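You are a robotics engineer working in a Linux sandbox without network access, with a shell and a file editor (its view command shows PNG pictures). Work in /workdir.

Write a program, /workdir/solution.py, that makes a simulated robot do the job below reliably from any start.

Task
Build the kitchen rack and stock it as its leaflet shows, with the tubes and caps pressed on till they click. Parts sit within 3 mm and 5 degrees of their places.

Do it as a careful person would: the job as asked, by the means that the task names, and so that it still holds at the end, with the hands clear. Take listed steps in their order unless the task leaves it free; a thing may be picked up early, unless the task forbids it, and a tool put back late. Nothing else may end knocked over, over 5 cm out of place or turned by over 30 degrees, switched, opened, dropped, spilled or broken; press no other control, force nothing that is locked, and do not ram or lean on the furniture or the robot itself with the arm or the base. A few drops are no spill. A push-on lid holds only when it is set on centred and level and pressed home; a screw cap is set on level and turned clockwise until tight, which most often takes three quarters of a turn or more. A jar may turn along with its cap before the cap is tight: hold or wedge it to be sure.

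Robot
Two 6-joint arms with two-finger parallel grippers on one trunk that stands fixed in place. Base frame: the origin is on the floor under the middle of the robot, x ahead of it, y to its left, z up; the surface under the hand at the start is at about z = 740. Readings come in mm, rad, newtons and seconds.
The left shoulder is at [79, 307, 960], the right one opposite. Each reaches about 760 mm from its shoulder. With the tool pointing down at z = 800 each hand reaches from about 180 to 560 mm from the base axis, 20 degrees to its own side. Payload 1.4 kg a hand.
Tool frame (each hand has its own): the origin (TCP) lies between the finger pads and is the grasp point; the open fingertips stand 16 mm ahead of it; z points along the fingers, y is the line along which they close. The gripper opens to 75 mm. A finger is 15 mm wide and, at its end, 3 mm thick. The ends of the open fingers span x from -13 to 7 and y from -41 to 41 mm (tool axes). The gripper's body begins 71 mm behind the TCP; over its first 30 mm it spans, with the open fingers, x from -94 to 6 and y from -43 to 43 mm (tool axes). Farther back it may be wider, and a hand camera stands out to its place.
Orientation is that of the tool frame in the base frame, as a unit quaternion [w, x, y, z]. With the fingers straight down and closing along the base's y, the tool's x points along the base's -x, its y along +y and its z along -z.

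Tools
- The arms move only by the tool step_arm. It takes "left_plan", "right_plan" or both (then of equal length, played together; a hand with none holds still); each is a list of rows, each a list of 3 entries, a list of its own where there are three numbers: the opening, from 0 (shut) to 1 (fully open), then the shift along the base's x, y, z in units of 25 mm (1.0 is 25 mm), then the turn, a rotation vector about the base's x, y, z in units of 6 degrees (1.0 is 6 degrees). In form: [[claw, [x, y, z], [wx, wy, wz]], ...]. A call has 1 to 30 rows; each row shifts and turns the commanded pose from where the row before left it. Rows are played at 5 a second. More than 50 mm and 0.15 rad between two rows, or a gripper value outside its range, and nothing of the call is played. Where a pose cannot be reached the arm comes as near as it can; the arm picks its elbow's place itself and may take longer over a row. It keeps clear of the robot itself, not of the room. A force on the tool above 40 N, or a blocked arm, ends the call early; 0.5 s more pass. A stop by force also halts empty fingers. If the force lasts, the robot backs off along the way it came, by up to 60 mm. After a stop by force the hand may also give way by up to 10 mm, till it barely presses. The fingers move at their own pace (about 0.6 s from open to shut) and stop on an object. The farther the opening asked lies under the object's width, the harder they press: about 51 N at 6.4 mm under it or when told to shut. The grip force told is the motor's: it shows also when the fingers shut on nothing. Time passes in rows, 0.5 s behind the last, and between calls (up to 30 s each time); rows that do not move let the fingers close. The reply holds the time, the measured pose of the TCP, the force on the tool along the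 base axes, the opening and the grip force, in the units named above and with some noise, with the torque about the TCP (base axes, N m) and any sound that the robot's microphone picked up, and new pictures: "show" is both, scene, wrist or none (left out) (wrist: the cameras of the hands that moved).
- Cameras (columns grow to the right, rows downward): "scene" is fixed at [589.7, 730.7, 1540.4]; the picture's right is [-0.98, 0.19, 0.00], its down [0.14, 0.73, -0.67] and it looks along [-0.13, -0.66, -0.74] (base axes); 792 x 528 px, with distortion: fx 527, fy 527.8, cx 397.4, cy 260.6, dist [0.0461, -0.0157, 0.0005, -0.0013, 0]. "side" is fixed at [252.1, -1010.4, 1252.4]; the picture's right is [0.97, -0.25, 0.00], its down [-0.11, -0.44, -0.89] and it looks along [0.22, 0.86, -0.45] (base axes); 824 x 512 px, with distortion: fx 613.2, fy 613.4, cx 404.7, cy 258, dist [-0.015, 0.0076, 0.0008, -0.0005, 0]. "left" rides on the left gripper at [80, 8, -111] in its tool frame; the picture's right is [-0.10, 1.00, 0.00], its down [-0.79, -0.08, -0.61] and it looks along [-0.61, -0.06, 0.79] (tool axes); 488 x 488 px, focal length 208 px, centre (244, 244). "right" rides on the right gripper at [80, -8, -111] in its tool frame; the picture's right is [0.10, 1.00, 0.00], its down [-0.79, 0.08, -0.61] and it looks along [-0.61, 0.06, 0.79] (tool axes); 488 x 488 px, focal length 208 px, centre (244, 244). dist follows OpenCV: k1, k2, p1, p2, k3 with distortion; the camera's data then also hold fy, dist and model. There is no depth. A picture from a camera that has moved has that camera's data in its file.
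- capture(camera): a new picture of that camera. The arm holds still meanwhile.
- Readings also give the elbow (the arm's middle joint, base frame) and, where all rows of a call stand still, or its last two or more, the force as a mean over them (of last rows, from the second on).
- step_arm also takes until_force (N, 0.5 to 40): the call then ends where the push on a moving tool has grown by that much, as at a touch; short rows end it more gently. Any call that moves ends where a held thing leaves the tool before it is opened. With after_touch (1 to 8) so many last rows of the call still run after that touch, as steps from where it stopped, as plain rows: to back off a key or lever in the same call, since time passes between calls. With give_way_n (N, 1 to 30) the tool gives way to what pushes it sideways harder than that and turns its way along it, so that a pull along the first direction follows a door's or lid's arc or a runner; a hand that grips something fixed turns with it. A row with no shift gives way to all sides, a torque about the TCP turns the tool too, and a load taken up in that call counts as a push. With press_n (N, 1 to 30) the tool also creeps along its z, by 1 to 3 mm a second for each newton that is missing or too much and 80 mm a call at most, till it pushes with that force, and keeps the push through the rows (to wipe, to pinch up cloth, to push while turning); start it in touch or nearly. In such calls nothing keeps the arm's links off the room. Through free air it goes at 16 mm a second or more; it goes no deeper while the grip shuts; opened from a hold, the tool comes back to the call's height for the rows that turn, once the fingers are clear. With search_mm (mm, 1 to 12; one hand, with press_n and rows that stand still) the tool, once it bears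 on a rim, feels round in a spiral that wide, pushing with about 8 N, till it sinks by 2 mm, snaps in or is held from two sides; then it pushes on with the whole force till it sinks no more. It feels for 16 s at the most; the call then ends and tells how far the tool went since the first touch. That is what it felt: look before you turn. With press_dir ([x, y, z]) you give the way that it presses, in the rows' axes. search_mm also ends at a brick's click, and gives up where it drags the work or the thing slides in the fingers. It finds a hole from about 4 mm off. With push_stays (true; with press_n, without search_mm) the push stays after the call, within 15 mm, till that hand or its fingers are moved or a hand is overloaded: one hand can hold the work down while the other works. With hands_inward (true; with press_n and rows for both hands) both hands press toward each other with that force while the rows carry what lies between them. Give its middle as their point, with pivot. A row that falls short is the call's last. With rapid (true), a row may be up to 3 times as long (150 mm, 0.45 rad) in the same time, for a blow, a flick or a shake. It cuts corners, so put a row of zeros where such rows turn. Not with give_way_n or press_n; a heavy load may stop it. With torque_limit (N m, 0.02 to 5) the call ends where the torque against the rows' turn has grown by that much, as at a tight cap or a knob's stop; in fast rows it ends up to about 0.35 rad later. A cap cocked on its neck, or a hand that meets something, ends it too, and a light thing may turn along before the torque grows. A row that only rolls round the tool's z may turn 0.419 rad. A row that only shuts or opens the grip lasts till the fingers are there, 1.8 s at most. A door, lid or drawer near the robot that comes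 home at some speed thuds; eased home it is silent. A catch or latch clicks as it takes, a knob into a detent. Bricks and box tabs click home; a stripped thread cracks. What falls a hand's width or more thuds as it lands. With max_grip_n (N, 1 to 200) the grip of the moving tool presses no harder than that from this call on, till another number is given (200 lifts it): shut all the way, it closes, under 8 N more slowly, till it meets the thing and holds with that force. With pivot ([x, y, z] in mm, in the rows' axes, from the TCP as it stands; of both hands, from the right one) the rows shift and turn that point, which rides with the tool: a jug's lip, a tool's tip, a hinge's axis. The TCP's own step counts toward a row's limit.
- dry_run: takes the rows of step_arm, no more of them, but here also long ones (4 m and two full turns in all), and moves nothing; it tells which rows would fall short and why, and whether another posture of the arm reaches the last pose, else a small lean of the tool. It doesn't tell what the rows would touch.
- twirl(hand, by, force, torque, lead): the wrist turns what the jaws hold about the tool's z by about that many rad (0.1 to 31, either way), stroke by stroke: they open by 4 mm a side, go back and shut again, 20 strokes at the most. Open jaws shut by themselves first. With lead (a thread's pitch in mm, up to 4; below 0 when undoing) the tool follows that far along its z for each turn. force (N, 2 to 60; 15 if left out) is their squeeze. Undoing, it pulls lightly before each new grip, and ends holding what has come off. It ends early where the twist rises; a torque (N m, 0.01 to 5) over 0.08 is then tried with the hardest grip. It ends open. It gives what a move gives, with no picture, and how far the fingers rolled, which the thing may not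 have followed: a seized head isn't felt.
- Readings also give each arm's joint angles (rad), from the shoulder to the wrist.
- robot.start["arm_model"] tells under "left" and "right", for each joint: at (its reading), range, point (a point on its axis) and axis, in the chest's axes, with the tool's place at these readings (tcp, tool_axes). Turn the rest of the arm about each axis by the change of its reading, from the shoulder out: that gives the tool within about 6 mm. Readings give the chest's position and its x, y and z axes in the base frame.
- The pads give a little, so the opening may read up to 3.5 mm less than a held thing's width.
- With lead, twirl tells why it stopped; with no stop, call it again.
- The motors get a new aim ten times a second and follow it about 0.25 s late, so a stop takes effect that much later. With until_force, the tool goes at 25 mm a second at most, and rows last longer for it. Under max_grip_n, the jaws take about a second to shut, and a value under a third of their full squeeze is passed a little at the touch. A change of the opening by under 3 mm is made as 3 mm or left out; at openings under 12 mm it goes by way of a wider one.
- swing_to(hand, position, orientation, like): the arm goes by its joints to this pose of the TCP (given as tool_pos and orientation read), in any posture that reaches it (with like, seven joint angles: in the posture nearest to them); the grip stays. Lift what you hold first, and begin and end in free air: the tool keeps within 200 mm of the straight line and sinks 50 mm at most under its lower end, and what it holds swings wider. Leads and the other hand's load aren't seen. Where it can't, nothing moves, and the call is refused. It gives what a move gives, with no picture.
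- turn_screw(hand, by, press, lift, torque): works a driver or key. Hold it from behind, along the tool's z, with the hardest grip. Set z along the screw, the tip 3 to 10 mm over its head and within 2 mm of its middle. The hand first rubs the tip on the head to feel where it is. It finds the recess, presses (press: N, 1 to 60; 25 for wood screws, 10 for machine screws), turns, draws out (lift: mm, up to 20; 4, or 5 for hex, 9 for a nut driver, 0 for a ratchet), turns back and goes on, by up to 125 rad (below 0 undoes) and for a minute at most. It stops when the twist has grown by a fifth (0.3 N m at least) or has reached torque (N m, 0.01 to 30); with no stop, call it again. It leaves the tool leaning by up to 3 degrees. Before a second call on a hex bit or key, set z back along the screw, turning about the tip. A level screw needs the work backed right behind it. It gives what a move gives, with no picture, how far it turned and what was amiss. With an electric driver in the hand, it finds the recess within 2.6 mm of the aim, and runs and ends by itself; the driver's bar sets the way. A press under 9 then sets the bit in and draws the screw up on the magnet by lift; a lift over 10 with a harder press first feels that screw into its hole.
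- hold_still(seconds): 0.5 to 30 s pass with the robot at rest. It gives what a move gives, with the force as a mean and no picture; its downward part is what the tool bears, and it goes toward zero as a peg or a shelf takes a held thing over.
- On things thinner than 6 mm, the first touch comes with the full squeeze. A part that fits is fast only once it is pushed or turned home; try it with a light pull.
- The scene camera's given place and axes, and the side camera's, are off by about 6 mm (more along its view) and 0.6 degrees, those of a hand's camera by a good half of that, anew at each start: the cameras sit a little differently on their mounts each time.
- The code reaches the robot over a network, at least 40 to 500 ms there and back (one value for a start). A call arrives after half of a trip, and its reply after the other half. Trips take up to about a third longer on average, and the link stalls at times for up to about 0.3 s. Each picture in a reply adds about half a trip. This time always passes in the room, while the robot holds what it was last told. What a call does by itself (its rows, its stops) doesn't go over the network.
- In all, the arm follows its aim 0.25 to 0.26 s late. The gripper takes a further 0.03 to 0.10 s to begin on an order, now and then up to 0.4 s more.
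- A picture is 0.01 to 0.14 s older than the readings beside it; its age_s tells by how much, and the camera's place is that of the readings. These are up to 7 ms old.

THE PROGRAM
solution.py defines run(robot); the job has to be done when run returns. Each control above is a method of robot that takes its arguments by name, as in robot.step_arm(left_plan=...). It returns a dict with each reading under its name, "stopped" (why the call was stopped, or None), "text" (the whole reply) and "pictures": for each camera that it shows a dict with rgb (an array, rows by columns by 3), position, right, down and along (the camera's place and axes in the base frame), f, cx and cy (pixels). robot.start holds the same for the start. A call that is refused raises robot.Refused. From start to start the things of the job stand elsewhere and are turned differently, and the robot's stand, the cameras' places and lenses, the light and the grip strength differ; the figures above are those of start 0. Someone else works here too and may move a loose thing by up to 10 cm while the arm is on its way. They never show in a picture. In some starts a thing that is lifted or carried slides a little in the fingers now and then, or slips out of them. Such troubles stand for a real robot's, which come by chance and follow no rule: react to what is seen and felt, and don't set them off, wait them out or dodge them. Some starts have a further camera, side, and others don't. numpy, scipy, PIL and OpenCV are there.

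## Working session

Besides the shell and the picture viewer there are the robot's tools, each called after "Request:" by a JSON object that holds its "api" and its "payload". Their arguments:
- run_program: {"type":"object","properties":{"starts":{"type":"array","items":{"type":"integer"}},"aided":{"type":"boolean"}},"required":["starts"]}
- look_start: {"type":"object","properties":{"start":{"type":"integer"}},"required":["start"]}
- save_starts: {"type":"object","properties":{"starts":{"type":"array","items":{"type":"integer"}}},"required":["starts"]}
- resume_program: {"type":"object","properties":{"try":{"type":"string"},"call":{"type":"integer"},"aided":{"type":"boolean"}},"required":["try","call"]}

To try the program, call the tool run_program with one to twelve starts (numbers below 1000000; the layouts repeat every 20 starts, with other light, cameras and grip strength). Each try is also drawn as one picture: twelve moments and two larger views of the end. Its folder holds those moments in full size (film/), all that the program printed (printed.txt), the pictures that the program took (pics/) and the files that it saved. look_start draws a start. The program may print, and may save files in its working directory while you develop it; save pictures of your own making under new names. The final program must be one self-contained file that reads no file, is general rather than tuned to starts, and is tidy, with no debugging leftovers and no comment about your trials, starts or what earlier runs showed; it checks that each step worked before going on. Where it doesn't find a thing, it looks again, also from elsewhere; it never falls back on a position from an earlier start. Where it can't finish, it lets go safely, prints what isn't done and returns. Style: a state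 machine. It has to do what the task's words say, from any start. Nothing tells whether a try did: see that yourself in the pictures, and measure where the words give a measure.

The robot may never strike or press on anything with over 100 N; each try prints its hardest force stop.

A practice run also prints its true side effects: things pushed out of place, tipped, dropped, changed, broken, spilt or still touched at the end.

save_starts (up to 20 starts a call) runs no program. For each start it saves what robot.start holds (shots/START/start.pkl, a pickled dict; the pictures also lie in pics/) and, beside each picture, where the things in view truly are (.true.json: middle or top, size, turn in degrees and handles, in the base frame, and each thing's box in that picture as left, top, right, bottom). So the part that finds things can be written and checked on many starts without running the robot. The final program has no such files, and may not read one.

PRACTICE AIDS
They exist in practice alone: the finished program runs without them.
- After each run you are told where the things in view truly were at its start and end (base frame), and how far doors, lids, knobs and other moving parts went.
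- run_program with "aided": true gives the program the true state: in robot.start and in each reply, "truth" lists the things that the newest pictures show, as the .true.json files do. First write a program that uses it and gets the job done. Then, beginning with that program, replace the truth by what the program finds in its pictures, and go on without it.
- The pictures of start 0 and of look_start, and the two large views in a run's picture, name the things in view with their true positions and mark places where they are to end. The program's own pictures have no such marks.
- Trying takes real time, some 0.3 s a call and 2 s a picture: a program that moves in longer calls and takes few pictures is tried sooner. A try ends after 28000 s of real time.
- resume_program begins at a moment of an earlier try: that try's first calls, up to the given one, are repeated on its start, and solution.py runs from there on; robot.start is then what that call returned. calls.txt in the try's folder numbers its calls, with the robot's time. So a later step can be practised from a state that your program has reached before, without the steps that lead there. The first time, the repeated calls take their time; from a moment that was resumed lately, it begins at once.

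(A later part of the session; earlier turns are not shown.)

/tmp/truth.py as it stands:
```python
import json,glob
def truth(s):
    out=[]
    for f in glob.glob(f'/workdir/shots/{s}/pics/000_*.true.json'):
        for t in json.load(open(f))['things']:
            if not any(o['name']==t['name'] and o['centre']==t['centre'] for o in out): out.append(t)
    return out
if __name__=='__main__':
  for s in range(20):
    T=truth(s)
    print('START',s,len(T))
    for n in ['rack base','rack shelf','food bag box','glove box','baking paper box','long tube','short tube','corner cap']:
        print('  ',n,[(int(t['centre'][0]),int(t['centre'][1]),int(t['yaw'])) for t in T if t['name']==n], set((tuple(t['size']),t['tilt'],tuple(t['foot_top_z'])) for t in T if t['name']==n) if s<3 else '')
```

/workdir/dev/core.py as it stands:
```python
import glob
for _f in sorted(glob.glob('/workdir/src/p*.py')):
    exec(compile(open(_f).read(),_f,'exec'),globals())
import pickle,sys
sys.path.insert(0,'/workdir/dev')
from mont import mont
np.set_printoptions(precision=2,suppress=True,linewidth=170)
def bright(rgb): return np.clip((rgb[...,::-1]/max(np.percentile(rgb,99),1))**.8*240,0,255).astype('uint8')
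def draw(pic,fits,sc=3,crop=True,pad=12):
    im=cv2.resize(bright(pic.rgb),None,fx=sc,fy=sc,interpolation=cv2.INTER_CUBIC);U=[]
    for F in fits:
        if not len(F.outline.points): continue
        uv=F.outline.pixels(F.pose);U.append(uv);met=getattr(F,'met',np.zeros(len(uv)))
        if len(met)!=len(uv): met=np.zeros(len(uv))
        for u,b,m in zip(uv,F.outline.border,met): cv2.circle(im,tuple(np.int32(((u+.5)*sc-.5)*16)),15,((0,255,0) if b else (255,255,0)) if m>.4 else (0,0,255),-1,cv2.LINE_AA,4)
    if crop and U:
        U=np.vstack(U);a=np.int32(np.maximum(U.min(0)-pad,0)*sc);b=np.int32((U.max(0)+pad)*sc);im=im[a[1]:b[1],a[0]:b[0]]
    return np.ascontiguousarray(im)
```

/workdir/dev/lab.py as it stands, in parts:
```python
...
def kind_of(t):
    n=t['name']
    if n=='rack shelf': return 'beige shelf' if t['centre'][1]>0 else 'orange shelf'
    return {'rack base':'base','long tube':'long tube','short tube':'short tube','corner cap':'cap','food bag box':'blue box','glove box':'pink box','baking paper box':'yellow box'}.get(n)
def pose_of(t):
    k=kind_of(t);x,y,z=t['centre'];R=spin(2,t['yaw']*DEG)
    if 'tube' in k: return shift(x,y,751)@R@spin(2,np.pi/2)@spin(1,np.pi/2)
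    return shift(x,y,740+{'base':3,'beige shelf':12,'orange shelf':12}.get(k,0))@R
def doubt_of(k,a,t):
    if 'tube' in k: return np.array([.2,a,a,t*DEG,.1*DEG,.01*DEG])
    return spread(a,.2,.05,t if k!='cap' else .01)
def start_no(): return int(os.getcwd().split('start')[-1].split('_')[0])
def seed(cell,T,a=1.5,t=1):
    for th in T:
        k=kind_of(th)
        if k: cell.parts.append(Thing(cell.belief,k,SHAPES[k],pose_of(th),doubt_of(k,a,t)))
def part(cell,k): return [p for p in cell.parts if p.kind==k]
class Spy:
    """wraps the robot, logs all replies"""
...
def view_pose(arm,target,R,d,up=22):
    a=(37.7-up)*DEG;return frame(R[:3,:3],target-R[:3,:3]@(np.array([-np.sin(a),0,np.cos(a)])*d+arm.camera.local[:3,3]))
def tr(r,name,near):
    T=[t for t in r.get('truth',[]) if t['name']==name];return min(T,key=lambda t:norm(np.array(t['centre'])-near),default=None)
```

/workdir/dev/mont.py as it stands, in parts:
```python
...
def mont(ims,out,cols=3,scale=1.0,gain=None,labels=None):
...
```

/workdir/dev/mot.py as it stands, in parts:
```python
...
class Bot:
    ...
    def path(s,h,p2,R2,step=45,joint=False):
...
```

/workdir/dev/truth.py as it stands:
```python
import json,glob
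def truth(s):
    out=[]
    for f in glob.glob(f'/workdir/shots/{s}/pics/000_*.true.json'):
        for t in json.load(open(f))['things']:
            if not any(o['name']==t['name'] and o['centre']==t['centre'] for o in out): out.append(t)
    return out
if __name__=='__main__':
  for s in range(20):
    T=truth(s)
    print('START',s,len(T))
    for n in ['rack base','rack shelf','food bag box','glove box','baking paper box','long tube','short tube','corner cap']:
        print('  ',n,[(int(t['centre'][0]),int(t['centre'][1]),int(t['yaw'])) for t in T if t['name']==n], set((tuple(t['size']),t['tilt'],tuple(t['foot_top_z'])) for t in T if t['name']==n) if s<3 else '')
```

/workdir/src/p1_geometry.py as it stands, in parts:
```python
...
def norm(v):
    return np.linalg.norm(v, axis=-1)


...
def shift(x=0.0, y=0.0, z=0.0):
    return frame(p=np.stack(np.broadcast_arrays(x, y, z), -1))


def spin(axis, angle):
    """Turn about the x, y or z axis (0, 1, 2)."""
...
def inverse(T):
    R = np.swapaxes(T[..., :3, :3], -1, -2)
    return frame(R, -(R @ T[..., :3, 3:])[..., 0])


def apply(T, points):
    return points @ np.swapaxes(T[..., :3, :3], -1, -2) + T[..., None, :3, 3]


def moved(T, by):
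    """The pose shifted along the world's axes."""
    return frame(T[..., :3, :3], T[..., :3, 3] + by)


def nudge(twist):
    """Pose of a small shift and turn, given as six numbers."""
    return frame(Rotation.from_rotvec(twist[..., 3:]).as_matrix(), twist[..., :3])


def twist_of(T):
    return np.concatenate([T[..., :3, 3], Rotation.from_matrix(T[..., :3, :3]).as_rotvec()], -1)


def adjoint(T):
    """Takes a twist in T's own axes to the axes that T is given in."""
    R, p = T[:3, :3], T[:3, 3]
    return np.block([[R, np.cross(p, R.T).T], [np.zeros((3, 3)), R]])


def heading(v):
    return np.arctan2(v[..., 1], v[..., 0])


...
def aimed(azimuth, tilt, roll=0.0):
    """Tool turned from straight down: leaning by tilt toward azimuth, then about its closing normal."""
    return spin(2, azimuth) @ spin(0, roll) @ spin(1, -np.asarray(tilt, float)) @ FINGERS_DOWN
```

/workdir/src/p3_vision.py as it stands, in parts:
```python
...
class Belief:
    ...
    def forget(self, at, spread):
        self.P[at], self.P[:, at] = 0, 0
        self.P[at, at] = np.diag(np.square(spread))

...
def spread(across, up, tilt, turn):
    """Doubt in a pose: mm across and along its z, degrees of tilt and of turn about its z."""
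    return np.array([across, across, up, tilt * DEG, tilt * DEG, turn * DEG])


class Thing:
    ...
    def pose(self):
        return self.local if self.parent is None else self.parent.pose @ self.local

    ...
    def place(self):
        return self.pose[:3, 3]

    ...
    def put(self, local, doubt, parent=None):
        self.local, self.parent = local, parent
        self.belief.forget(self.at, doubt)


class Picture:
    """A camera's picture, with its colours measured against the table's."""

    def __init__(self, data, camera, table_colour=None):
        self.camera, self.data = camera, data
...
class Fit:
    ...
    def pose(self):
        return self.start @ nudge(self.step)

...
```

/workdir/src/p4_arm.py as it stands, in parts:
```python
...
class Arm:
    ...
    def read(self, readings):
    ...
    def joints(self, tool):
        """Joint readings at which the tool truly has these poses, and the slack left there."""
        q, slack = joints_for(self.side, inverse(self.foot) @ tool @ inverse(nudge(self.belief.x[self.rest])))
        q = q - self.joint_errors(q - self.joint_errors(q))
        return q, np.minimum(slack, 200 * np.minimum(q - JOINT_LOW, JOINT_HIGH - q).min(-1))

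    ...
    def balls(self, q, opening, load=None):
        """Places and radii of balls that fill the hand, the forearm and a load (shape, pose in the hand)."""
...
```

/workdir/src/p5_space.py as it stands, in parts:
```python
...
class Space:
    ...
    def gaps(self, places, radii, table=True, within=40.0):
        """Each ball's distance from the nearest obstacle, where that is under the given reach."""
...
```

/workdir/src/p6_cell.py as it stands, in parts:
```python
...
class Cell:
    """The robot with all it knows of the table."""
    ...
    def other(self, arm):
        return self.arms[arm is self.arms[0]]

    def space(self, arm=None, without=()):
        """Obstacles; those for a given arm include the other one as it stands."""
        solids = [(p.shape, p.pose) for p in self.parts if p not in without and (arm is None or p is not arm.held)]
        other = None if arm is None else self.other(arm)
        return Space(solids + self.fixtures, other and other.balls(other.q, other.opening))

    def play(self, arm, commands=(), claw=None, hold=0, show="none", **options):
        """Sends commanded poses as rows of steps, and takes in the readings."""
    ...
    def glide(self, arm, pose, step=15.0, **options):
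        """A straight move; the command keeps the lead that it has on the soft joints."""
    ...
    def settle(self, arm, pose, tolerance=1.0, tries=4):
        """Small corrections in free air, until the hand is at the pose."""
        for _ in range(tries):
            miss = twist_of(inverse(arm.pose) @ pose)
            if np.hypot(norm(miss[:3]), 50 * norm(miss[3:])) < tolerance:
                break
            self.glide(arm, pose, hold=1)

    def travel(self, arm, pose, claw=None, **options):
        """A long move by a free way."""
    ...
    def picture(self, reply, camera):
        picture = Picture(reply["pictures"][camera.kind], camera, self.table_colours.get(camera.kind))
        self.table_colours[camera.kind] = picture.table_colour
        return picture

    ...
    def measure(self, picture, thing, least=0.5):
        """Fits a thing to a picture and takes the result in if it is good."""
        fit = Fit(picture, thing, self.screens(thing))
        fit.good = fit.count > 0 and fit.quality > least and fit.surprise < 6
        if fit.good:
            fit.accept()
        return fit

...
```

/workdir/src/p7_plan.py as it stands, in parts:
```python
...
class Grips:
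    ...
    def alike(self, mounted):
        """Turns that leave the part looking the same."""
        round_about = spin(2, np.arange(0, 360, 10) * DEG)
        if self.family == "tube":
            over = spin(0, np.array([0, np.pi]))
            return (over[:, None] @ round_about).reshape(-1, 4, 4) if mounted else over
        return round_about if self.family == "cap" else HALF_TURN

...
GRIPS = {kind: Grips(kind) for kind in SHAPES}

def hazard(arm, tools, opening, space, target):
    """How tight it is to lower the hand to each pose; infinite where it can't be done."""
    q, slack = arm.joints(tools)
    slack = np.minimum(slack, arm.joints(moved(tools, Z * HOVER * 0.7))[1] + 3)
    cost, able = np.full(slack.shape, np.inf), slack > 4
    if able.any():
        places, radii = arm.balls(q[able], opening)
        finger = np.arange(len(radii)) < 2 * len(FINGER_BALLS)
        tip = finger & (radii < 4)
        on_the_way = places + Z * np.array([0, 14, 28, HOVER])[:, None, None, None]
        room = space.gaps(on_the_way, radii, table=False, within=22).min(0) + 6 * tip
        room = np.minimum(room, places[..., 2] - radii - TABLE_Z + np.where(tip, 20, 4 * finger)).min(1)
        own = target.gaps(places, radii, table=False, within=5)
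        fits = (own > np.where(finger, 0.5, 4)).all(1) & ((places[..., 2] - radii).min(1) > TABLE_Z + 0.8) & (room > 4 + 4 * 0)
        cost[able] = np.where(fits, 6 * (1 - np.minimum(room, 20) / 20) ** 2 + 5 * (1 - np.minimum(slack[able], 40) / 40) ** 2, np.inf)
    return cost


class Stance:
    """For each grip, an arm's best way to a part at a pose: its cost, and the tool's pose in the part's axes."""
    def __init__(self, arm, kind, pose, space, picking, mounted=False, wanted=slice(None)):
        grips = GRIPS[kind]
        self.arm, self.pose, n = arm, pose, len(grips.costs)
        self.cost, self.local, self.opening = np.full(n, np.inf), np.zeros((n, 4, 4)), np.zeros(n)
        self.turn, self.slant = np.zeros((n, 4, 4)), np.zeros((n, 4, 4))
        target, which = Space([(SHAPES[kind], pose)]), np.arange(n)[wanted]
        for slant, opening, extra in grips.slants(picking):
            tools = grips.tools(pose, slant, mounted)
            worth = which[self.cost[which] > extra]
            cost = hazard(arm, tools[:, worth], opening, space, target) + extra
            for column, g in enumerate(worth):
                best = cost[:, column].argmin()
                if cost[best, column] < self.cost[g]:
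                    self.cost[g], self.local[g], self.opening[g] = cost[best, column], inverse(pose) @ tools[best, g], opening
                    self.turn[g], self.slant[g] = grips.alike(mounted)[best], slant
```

View /workdir/runs/010_start1/m.png

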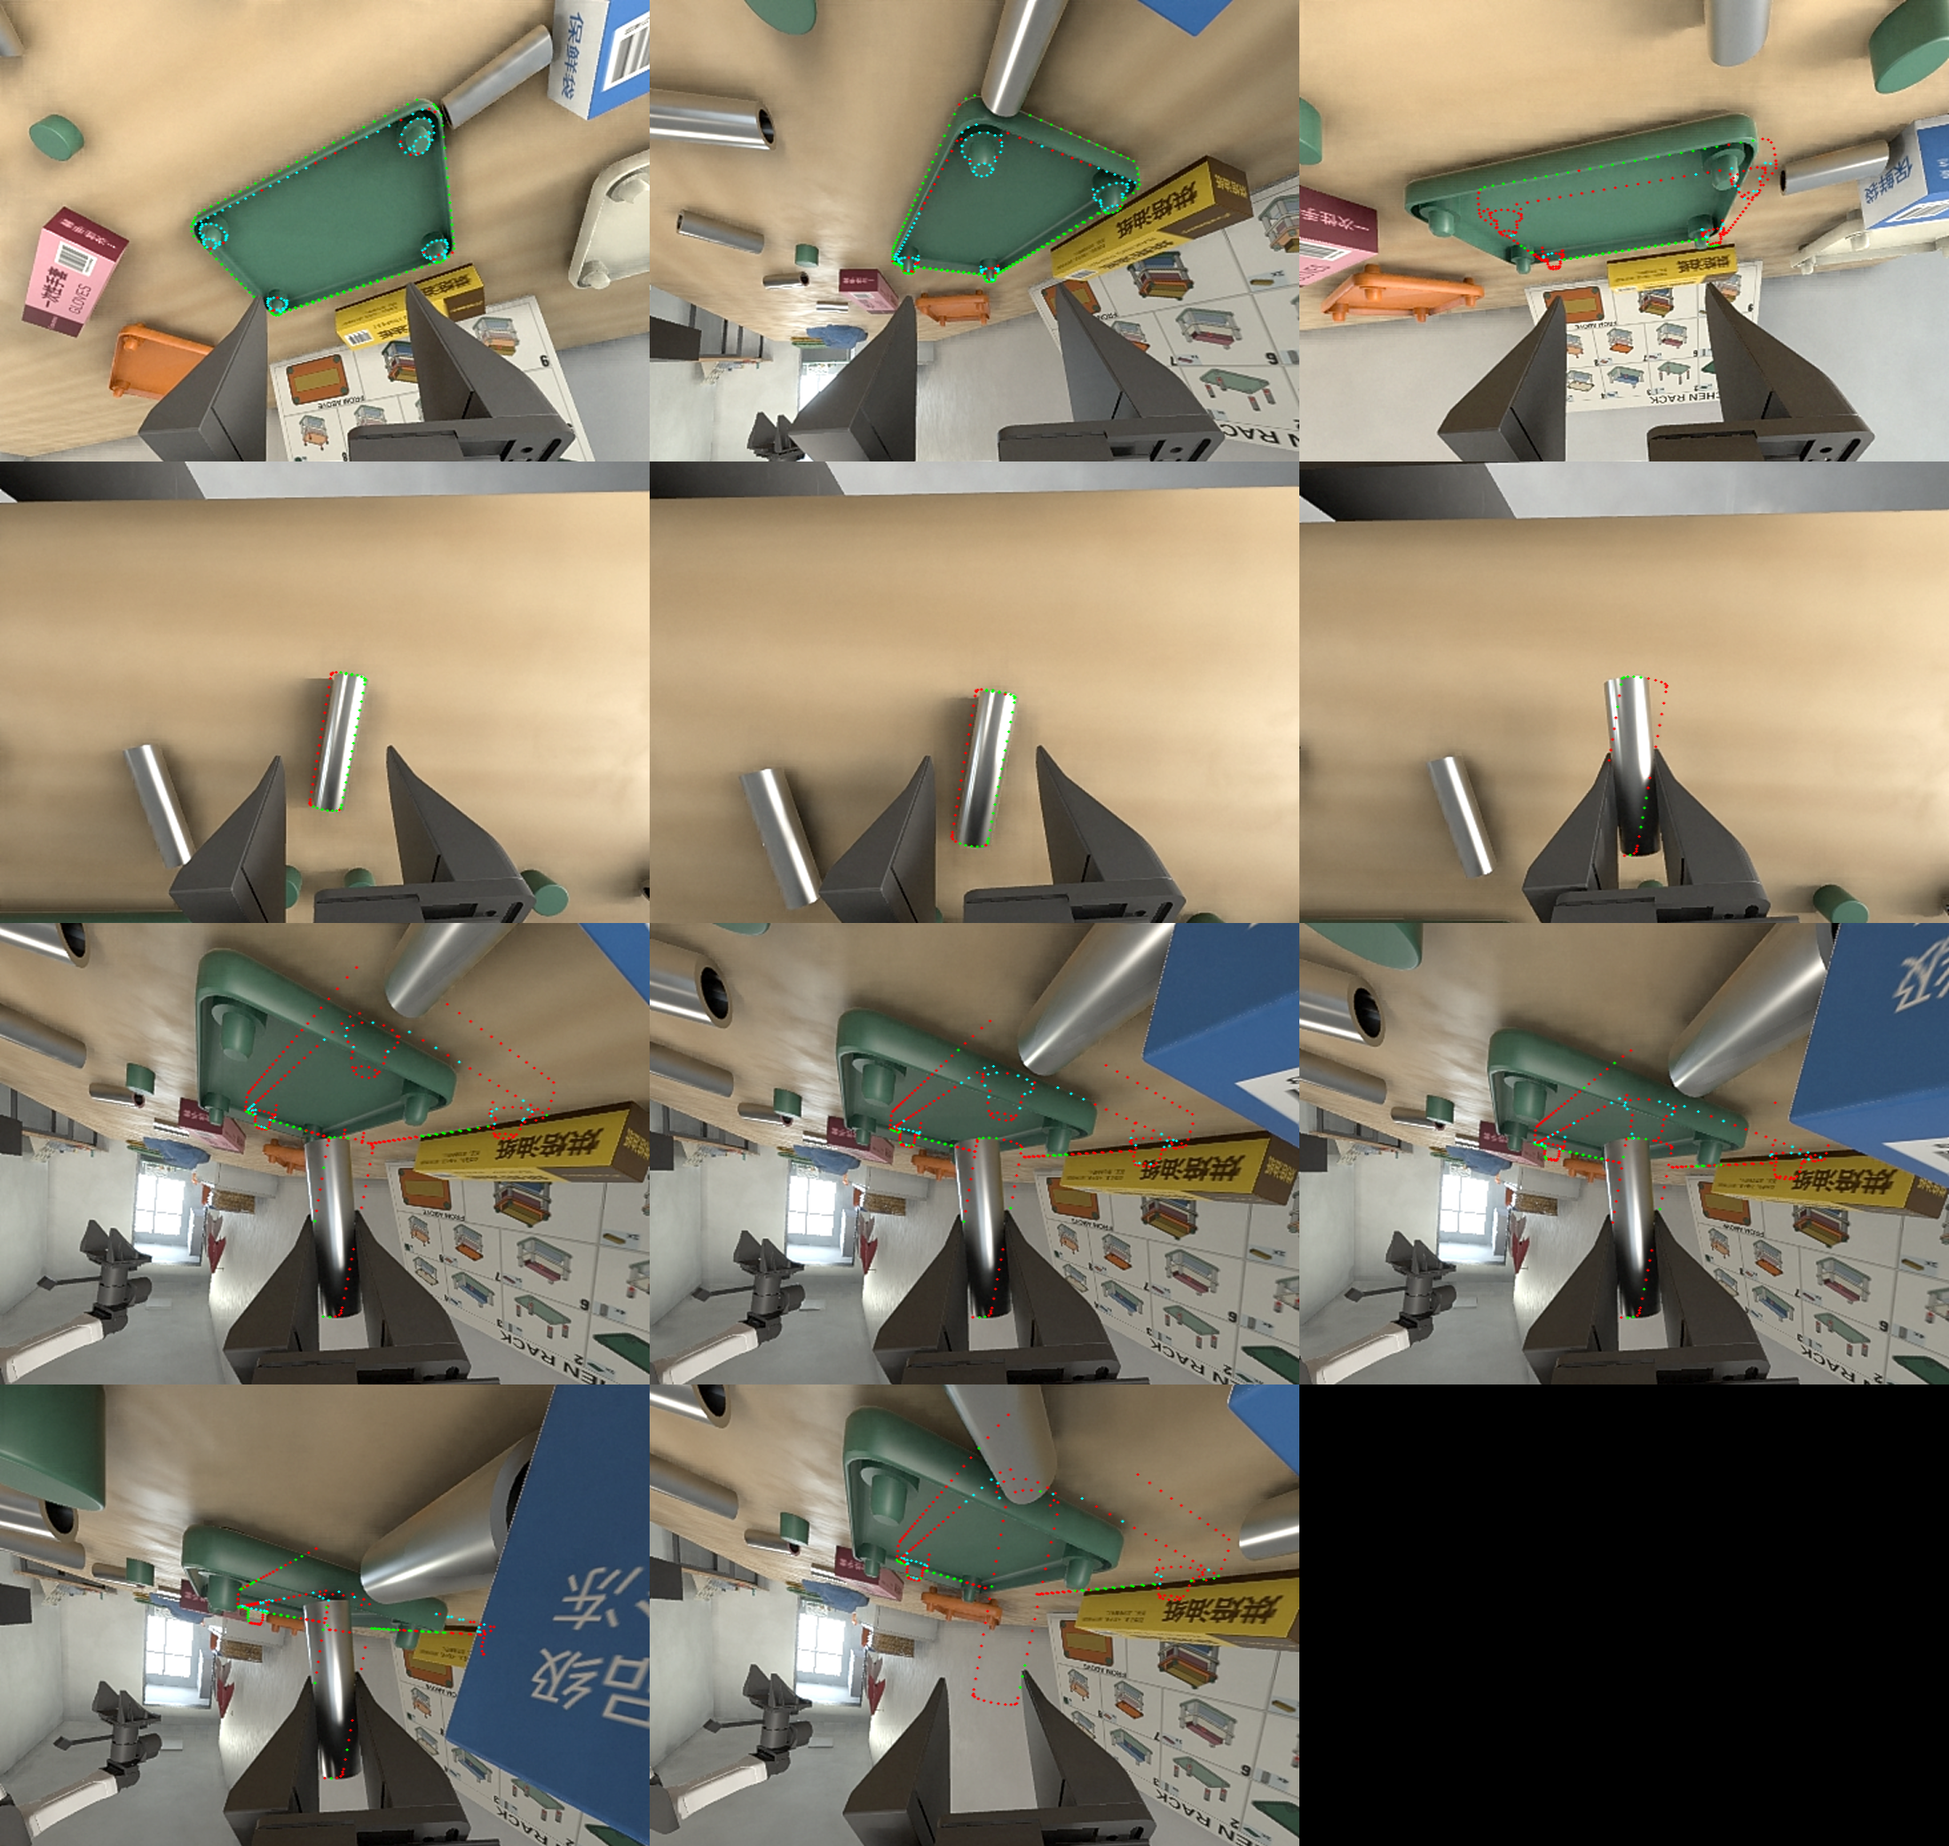

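View /workdir/runs/010_start1/film.png

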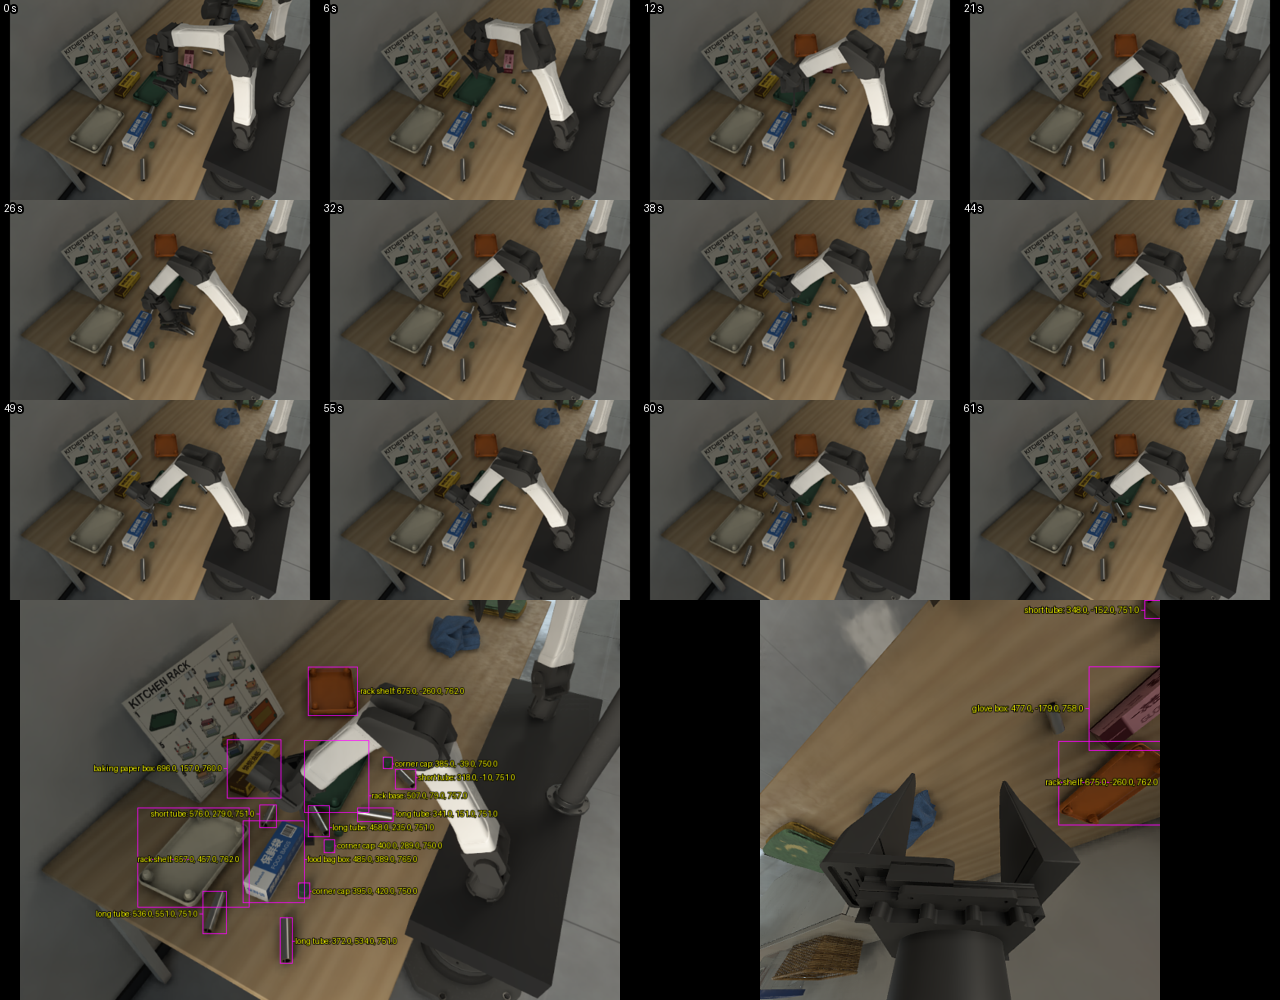

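```bash
cd /workdir; python3 - <<'E'
s=open('src/p3_vision.py').read()
s=s.replace('''        self.local, self.parent = local, parent
        self.belief.forget(self.at, doubt)
''','''        self.local, self.parent = local, parent
        self.belief.forget(self.at, doubt)

    def loosen(self, doubt, axes=np.eye(4)):
        """Adds doubt, which is given along axes that have this pose on the thing."""
        root = adjoint(axes) * doubt
        self.belief.P[self.at, self.at] += root @ root.T
''')
open('src/p3_vision.py','w').write(s)
s=open('src/p7_plan.py').read()
s=s.replace('''        room = space.gaps(on_the_way, radii, table=False, within=22).min(0) + 6 * tip
''','''        shut = arm.balls(q[able], min(opening, width))[0]
        room = space.gaps(np.concatenate([on_the_way, shut[None]]), radii, table=False, within=22).min(0) + 6 * tip
''').replace("def hazard(arm, tools, opening, space, target)","def hazard(arm, tools, opening, width, space, target)").replace("opening, space, target) + extra","opening, grips.width, space, target) + extra").replace("(room > 4 + 4 * 0)","(room > 7)")
s=s.replace("self.turn[g], self.slant[g] = grips.alike(mounted)[best], slant","self.turn[g], self.slant[g] = grips.alike(mounted)[best], self.local[g] @ inverse(grips.poses[g])")
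open('src/p7_plan.py','w').write(s)
s=open('dev/lab.py').read()
s+='''
IN_HAND=np.array([1.2,.25,1.2,.4*DEG,1.5*DEG,.4*DEG])
class Lab:
    def __init__(s,robot,cal=True):
        s.robot=Spy(robot);s.c=c=Cell(s.robot);seed(c,truth(start_no()%20),3,2);s.ims=[];s.base=part(c,'base')[0]
        for a in c.arms: c.measure(c.picture(robot.start,a.camera),a.fingers)
    def name(s,t): return {'base':'rack base','beige shelf':'rack shelf','orange shelf':'rack shelf','cap':'corner cap','blue box':'food bag box','pink box':'glove box','yellow box':'baking paper box'}.get(t.kind,t.kind)
    def look(s,arm,things,tag,hold=2):
        c=s.c;pic=c.look(arm,hold);FF=[]
        for t in things:
            f=c.measure(pic,t,.4)
            x=tr(s.robot.last,s.name(t),t.place)
            if x and t.parent is None and norm(np.array(x['centre'][:2])-t.place[:2])>14:
                print('MOVED',t.kind,x);P=pose_of(x)
                if P[:3,0]@t.pose[:3,0]<0 and 'tube' not in t.kind: P=P@spin(2,np.pi)
                t.put(P,doubt_of(t.kind,4,2));f=c.measure(pic,t,.4)
            FF.append(f)
        print('  look',tag,*[f"{f.thing.kind} q{f.quality:.2f} s{f.surprise:.1f} {f.step[:3].round(1)} {np.degrees(f.step[3:]).round(1)} |" for f in FF]);s.ims.append(draw(pic,FF,1.3,False)[:460]);cv2.imwrite(f'm{len(s.ims):02d}.png',draw(pic,FF,2,False)[:720]);mont(s.ims[-12:],'m.png',3)
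    def truthof(s,*T):
        for t in T:
            x=tr(s.robot.last,s.name(t),t.place);mid=apply(t.pose,((t.shape.low+t.shape.high)/2)[None])[0]
            print('     truth',t.kind,x and (x['centre'],x['yaw'],x['tilt']),'mine',mid.round(1),round(heading(t.pose[:3,0])/DEG,1),round(np.degrees(np.arccos(abs(t.pose[2,2]))),1))
    def say(s,*a): say(s.c,*a)
    def cal(s,arm):
        c=s.c;o=c.other(arm);c.travel(o,shift(280,480*o.side,1000)@aimed(40*DEG*o.side,0));az0=heading(s.base.place-(60,300*arm.side,0))
        for az,tilt in ((0,20),(-35,45),(25,50)):
            P=view_pose(arm,s.base.place,aimed(az0+az*DEG,tilt*DEG),330)
            if arm.joints(P)[1]<5: continue
            c.travel(arm,P);s.look(arm,[s.base],'cal')
    def plan(s,arm,thing,goal,mounted,extra=0):
        sp=s.c.space(arm,[thing]);G=GRIPS[thing.kind];S=Stance(arm,thing.kind,thing.pose,sp,True);E=Stance(arm,thing.kind,goal,sp,False,mounted)
        cost=S.cost+E.cost+G.costs+extra;g=cost.argmin();T=goal@E.local[g]
        print('grip',g,cost[g],S.cost[g],E.cost[g],'point',G.points[g],'place tool z',T[:3,2],'x',T[:3,0],'pick z',(thing.pose@S.local[g])[:3,2],'opening',S.opening[g]);return S,E,g
    def pick(s,arm,thing,S,g,force=200,lift=50):
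        c=s.c;G=GRIPS[thing.kind]
        c.travel(arm,moved(thing.pose@S.local[g],Z*45),claw=S.opening[g]);s.look(arm,[thing],'hover')
        c.glide(arm,moved(thing.pose@S.local[g],Z*45));c.glide(arm,moved(thing.pose@S.local[g],Z*22));s.look(arm,[thing],'near');s.truthof(thing)
        P=thing.pose@S.local[g];c.glide(arm,P);c.settle(arm,P);s.say(arm,'settled',P)
        c.play(arm,claw=0,hold=3 if force==200 else 7,max_grip_n=force);s.say(arm,'shut',P)
        off=twist_of(inverse(arm.pose)@P)*(1,0,1,0,1,0)
        thing.put(nudge(off)@inverse(G.poses[g]),np.zeros(6),arm);thing.loosen(IN_HAND,G.poses[g]);arm.held=thing
        c.glide(arm,moved(arm.pose,Z*lift));s.look(arm,[thing],'lifted');s.truthof(thing);s.say(arm,'lifted')
'''
open('dev/lab.py','w').write(s)
E
cat > solution.py <<'E'
import sys
sys.path.insert(0,'/workdir/dev')
from lab import *
def run(robot):
    b=Lab(robot);c=b.c;L,R=c.arms;base=b.base;robot=b.robot;b.cal(L)
    for n,(tube,peg) in enumerate(zip(sorted(part(c,'long tube'),key=lambda t:t.place[0])[:3],(1,2,0))):
        goal=lambda:base.pose@shift(*PEGS[peg]+Z*60.5);print('goal',goal()[:3,3])
        S,E,g=b.plan(L,tube,goal(),True);b.pick(L,tube,S,g)
        T=lambda h:moved(goal()@E.turn[g]@inverse(tube.local),Z*h)
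        c.travel(L,T(45));b.look(L,[base,tube],'above');b.truthof(tube)
        c.glide(L,T(24));b.look(L,[base,tube],'above2')
        c.glide(L,T(18));c.settle(L,T(18));b.say(L,'ready',T(18));b.look(L,[base,tube],'ready');b.truthof(tube)
        if n==0:
            for h in (12,8,4,0,-4,-8,-12,-16,-20,-24):
                c.play(L,[moved(L.command,-Z*(6 if h==12 else 4))],hold=2,show='wrist' if h%8==0 else 'none');b.say(L,f'down {h}',T(0))
                if h%8==0: b.truthof(tube,base)
                if robot.last['stopped']: break
        elif n==1:
            c.play(L,hold=10,press_n=25,press_dir=[0,0,-1],search_mm=5,show='wrist');b.say(L,'search',T(0));b.truthof(tube,base);print(robot.last.keys())
        else:
            c.glide(L,T(10),hold=1);b.say(L,'in',T(0))
            c.play(L,hold=15,press_n=25,press_dir=[0,0,-1],show='wrist');b.say(L,'press',T(0));b.truthof(tube,base)
        b.look(L,[base,tube],'pressed');b.say(L,'looked');c.play(L,[L.reading],hold=1);b.say(L,'eased')
        c.play(L,claw=40,hold=2);L.held=None;tube.put(inverse(base.pose)@goal()@E.turn[g],spread(.3,3,.5,.01),base)
        c.glide(L,moved(L.pose,Z*45));b.look(L,[base,tube],'released');b.truthof(tube,base)
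E
```

```text
(no output)
```

Request:
{"api": "run_program", "payload": {"starts": [9], "aided": true}}

```text
start 9: the program crashed; ended at 15 s after 7 calls; force stops 0; side effects: none; picture: runs/011_start9/film.png
truly, at the start (base frame, mm): rack base middle [551.0, 110.0, 757.0], turned -90.0 degrees; rack shelf middle [688.0, 509.0, 762.0], turned -10.0 degrees; rack shelf middle [662.0, -160.0, 762.0], turned -87.0 degrees; food bag box middle [487.0, 489.0, 765.0], turned -85.0 degrees; glove box middle [333.0, 38.0, 758.0], turned -2.0 degrees; baking paper box middle [689.0, 132.0, 760.0], turned 100.0 degrees; long tube middle [244.0, 342.0, 751.0], turned -140.0 degrees; short tube middle [446.0, -218.0, 751.0], turned -107.0 degrees; corner cap middle [620.0, 373.0, 750.0], turned -171.0 degrees; long tube middle [379.0, 355.0, 751.0], turned 177.0 degrees; short tube middle [344.0, 190.0, 751.0], turned 92.0 degrees; corner cap middle [523.0, -81.0, 750.0], turned -121.0 degrees; long tube middle [226.0, 402.0, 751.0], turned 57.0 degrees; short tube middle [422.0, -298.0, 751.0], turned 43.0 degrees; corner cap middle [303.0, -40.0, 750.0], turned -55.0 degrees; long tube middle [259.0, 140.0, 751.0], turned -141.0 degrees
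truly, at the end (base frame, mm): rack base middle [551.0, 110.0, 757.0], turned -90.0 degrees; rack shelf middle [688.0, 509.0, 762.0], turned -10.0 degrees; rack shelf middle [662.0, -160.0, 762.0], turned -87.0 degrees; food bag box middle [487.0, 489.0, 765.0], turned -85.0 degrees; glove box middle [333.0, 38.0, 758.0], turned -2.0 degrees; baking paper box middle [689.0, 132.0, 760.0], turned 100.0 degrees; long tube middle [244.0, 342.0, 751.0], turned -140.0 degrees; short tube middle [446.0, -218.0, 751.0], turned -107.0 degrees; corner cap middle [620.0, 373.0, 750.0], turned -171.0 degrees; long tube middle [379.0, 355.0, 751.0], turned 177.0 degrees; short tube middle [344.0, 190.0, 751.0], turned 92.0 degrees; corner cap middle [523.0, -81.0, 750.0], turned -121.0 degrees; long tube middle [226.0, 402.0, 751.0], turned 57.0 degrees; short tube middle [422.0, -298.0, 751.0], turned 43.0 degrees; corner cap middle [303.0, -40.0, 750.0], turned -55.0 degrees; long tube middle [259.0, 140.0, 751.0], turned -141.0 degrees
  look cal base q0.88 s1.0 [ 2.7 -2.7 -4.5] [-1.4 -1.2  0.2] |
  look cal base q0.80 s1.2 [ 2.2  1.4 -1.6] [-0.4 -0.2  0.2] |
  look cal base q0.82 s0.8 [ 0.6  1.  -0.7] [-0.  -0.2  0. ] |
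goal [609.76 206.54 803.49]
grip 0 inf inf 0.0 point [0. 0. 0.] place tool z [ 0.3  -0.83 -0.47] x [-0.16  0.44 -0.88] pick z [0. 0. 0.] opening 0.0
Traceback (most recent call last):
  File "solution.py", line 8, in run
    S,E,g=b.plan(L,tube,goal(),True);b.pick(L,tube,S,g)
                                     ~~~~~~^^^^^^^^^^^^
  File "/workdir/dev/lab.py", line 74, in pick
    c.travel(arm,moved(thing.pose@S.local[g],Z*45),claw=S.opening[g]);s.look(arm,[thing],'hover')
    ~~~~~~~~^^^^^^^^^^^^^^^^^^^^^^^^^^^^^^^^^^^^^^^^^^^^^^^^^^^^^^^^^
  File "/workdir/src/p6_cell.py", line 63, in travel
    raise Trouble(f"no free way for the {arm.name} arm")
core.Trouble: no free way for the left arm
```

```bash
cd /workdir; cat runs/011_start9/printed.txt | cut -c1-520
```

```text
  look cal base q0.88 s1.0 [ 2.7 -2.7 -4.5] [-1.4 -1.2  0.2] |
  look cal base q0.80 s1.2 [ 2.2  1.4 -1.6] [-0.4 -0.2  0.2] |
  look cal base q0.82 s0.8 [ 0.6  1.  -0.7] [-0.  -0.2  0. ] |
goal [609.76 206.54 803.49]
grip 0 inf inf 0.0 point [0. 0. 0.] place tool z [ 0.3  -0.83 -0.47] x [-0.16  0.44 -0.88] pick z [0. 0. 0.] opening 0.0
Traceback (most recent call last):
  File "solution.py", line 8, in run
    S,E,g=b.plan(L,tube,goal(),True);b.pick(L,tube,S,g)
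                                     ~~~~~~^^^^^^^^^^^^
  File "/workdir/dev/lab.py", line 74, in pick
    c.travel(arm,moved(thing.pose@S.local[g],Z*45),claw=S.opening[g]);s.look(arm,[thing],'hover')
    ~~~~~~~~^^^^^^^^^^^^^^^^^^^^^^^^^^^^^^^^^^^^^^^^^^^^^^^^^^^^^^^^^
  File "/workdir/src/p6_cell.py", line 63, in travel
    raise Trouble(f"no free way for the {arm.name} arm")
core.Trouble: no free way for the left arm
```

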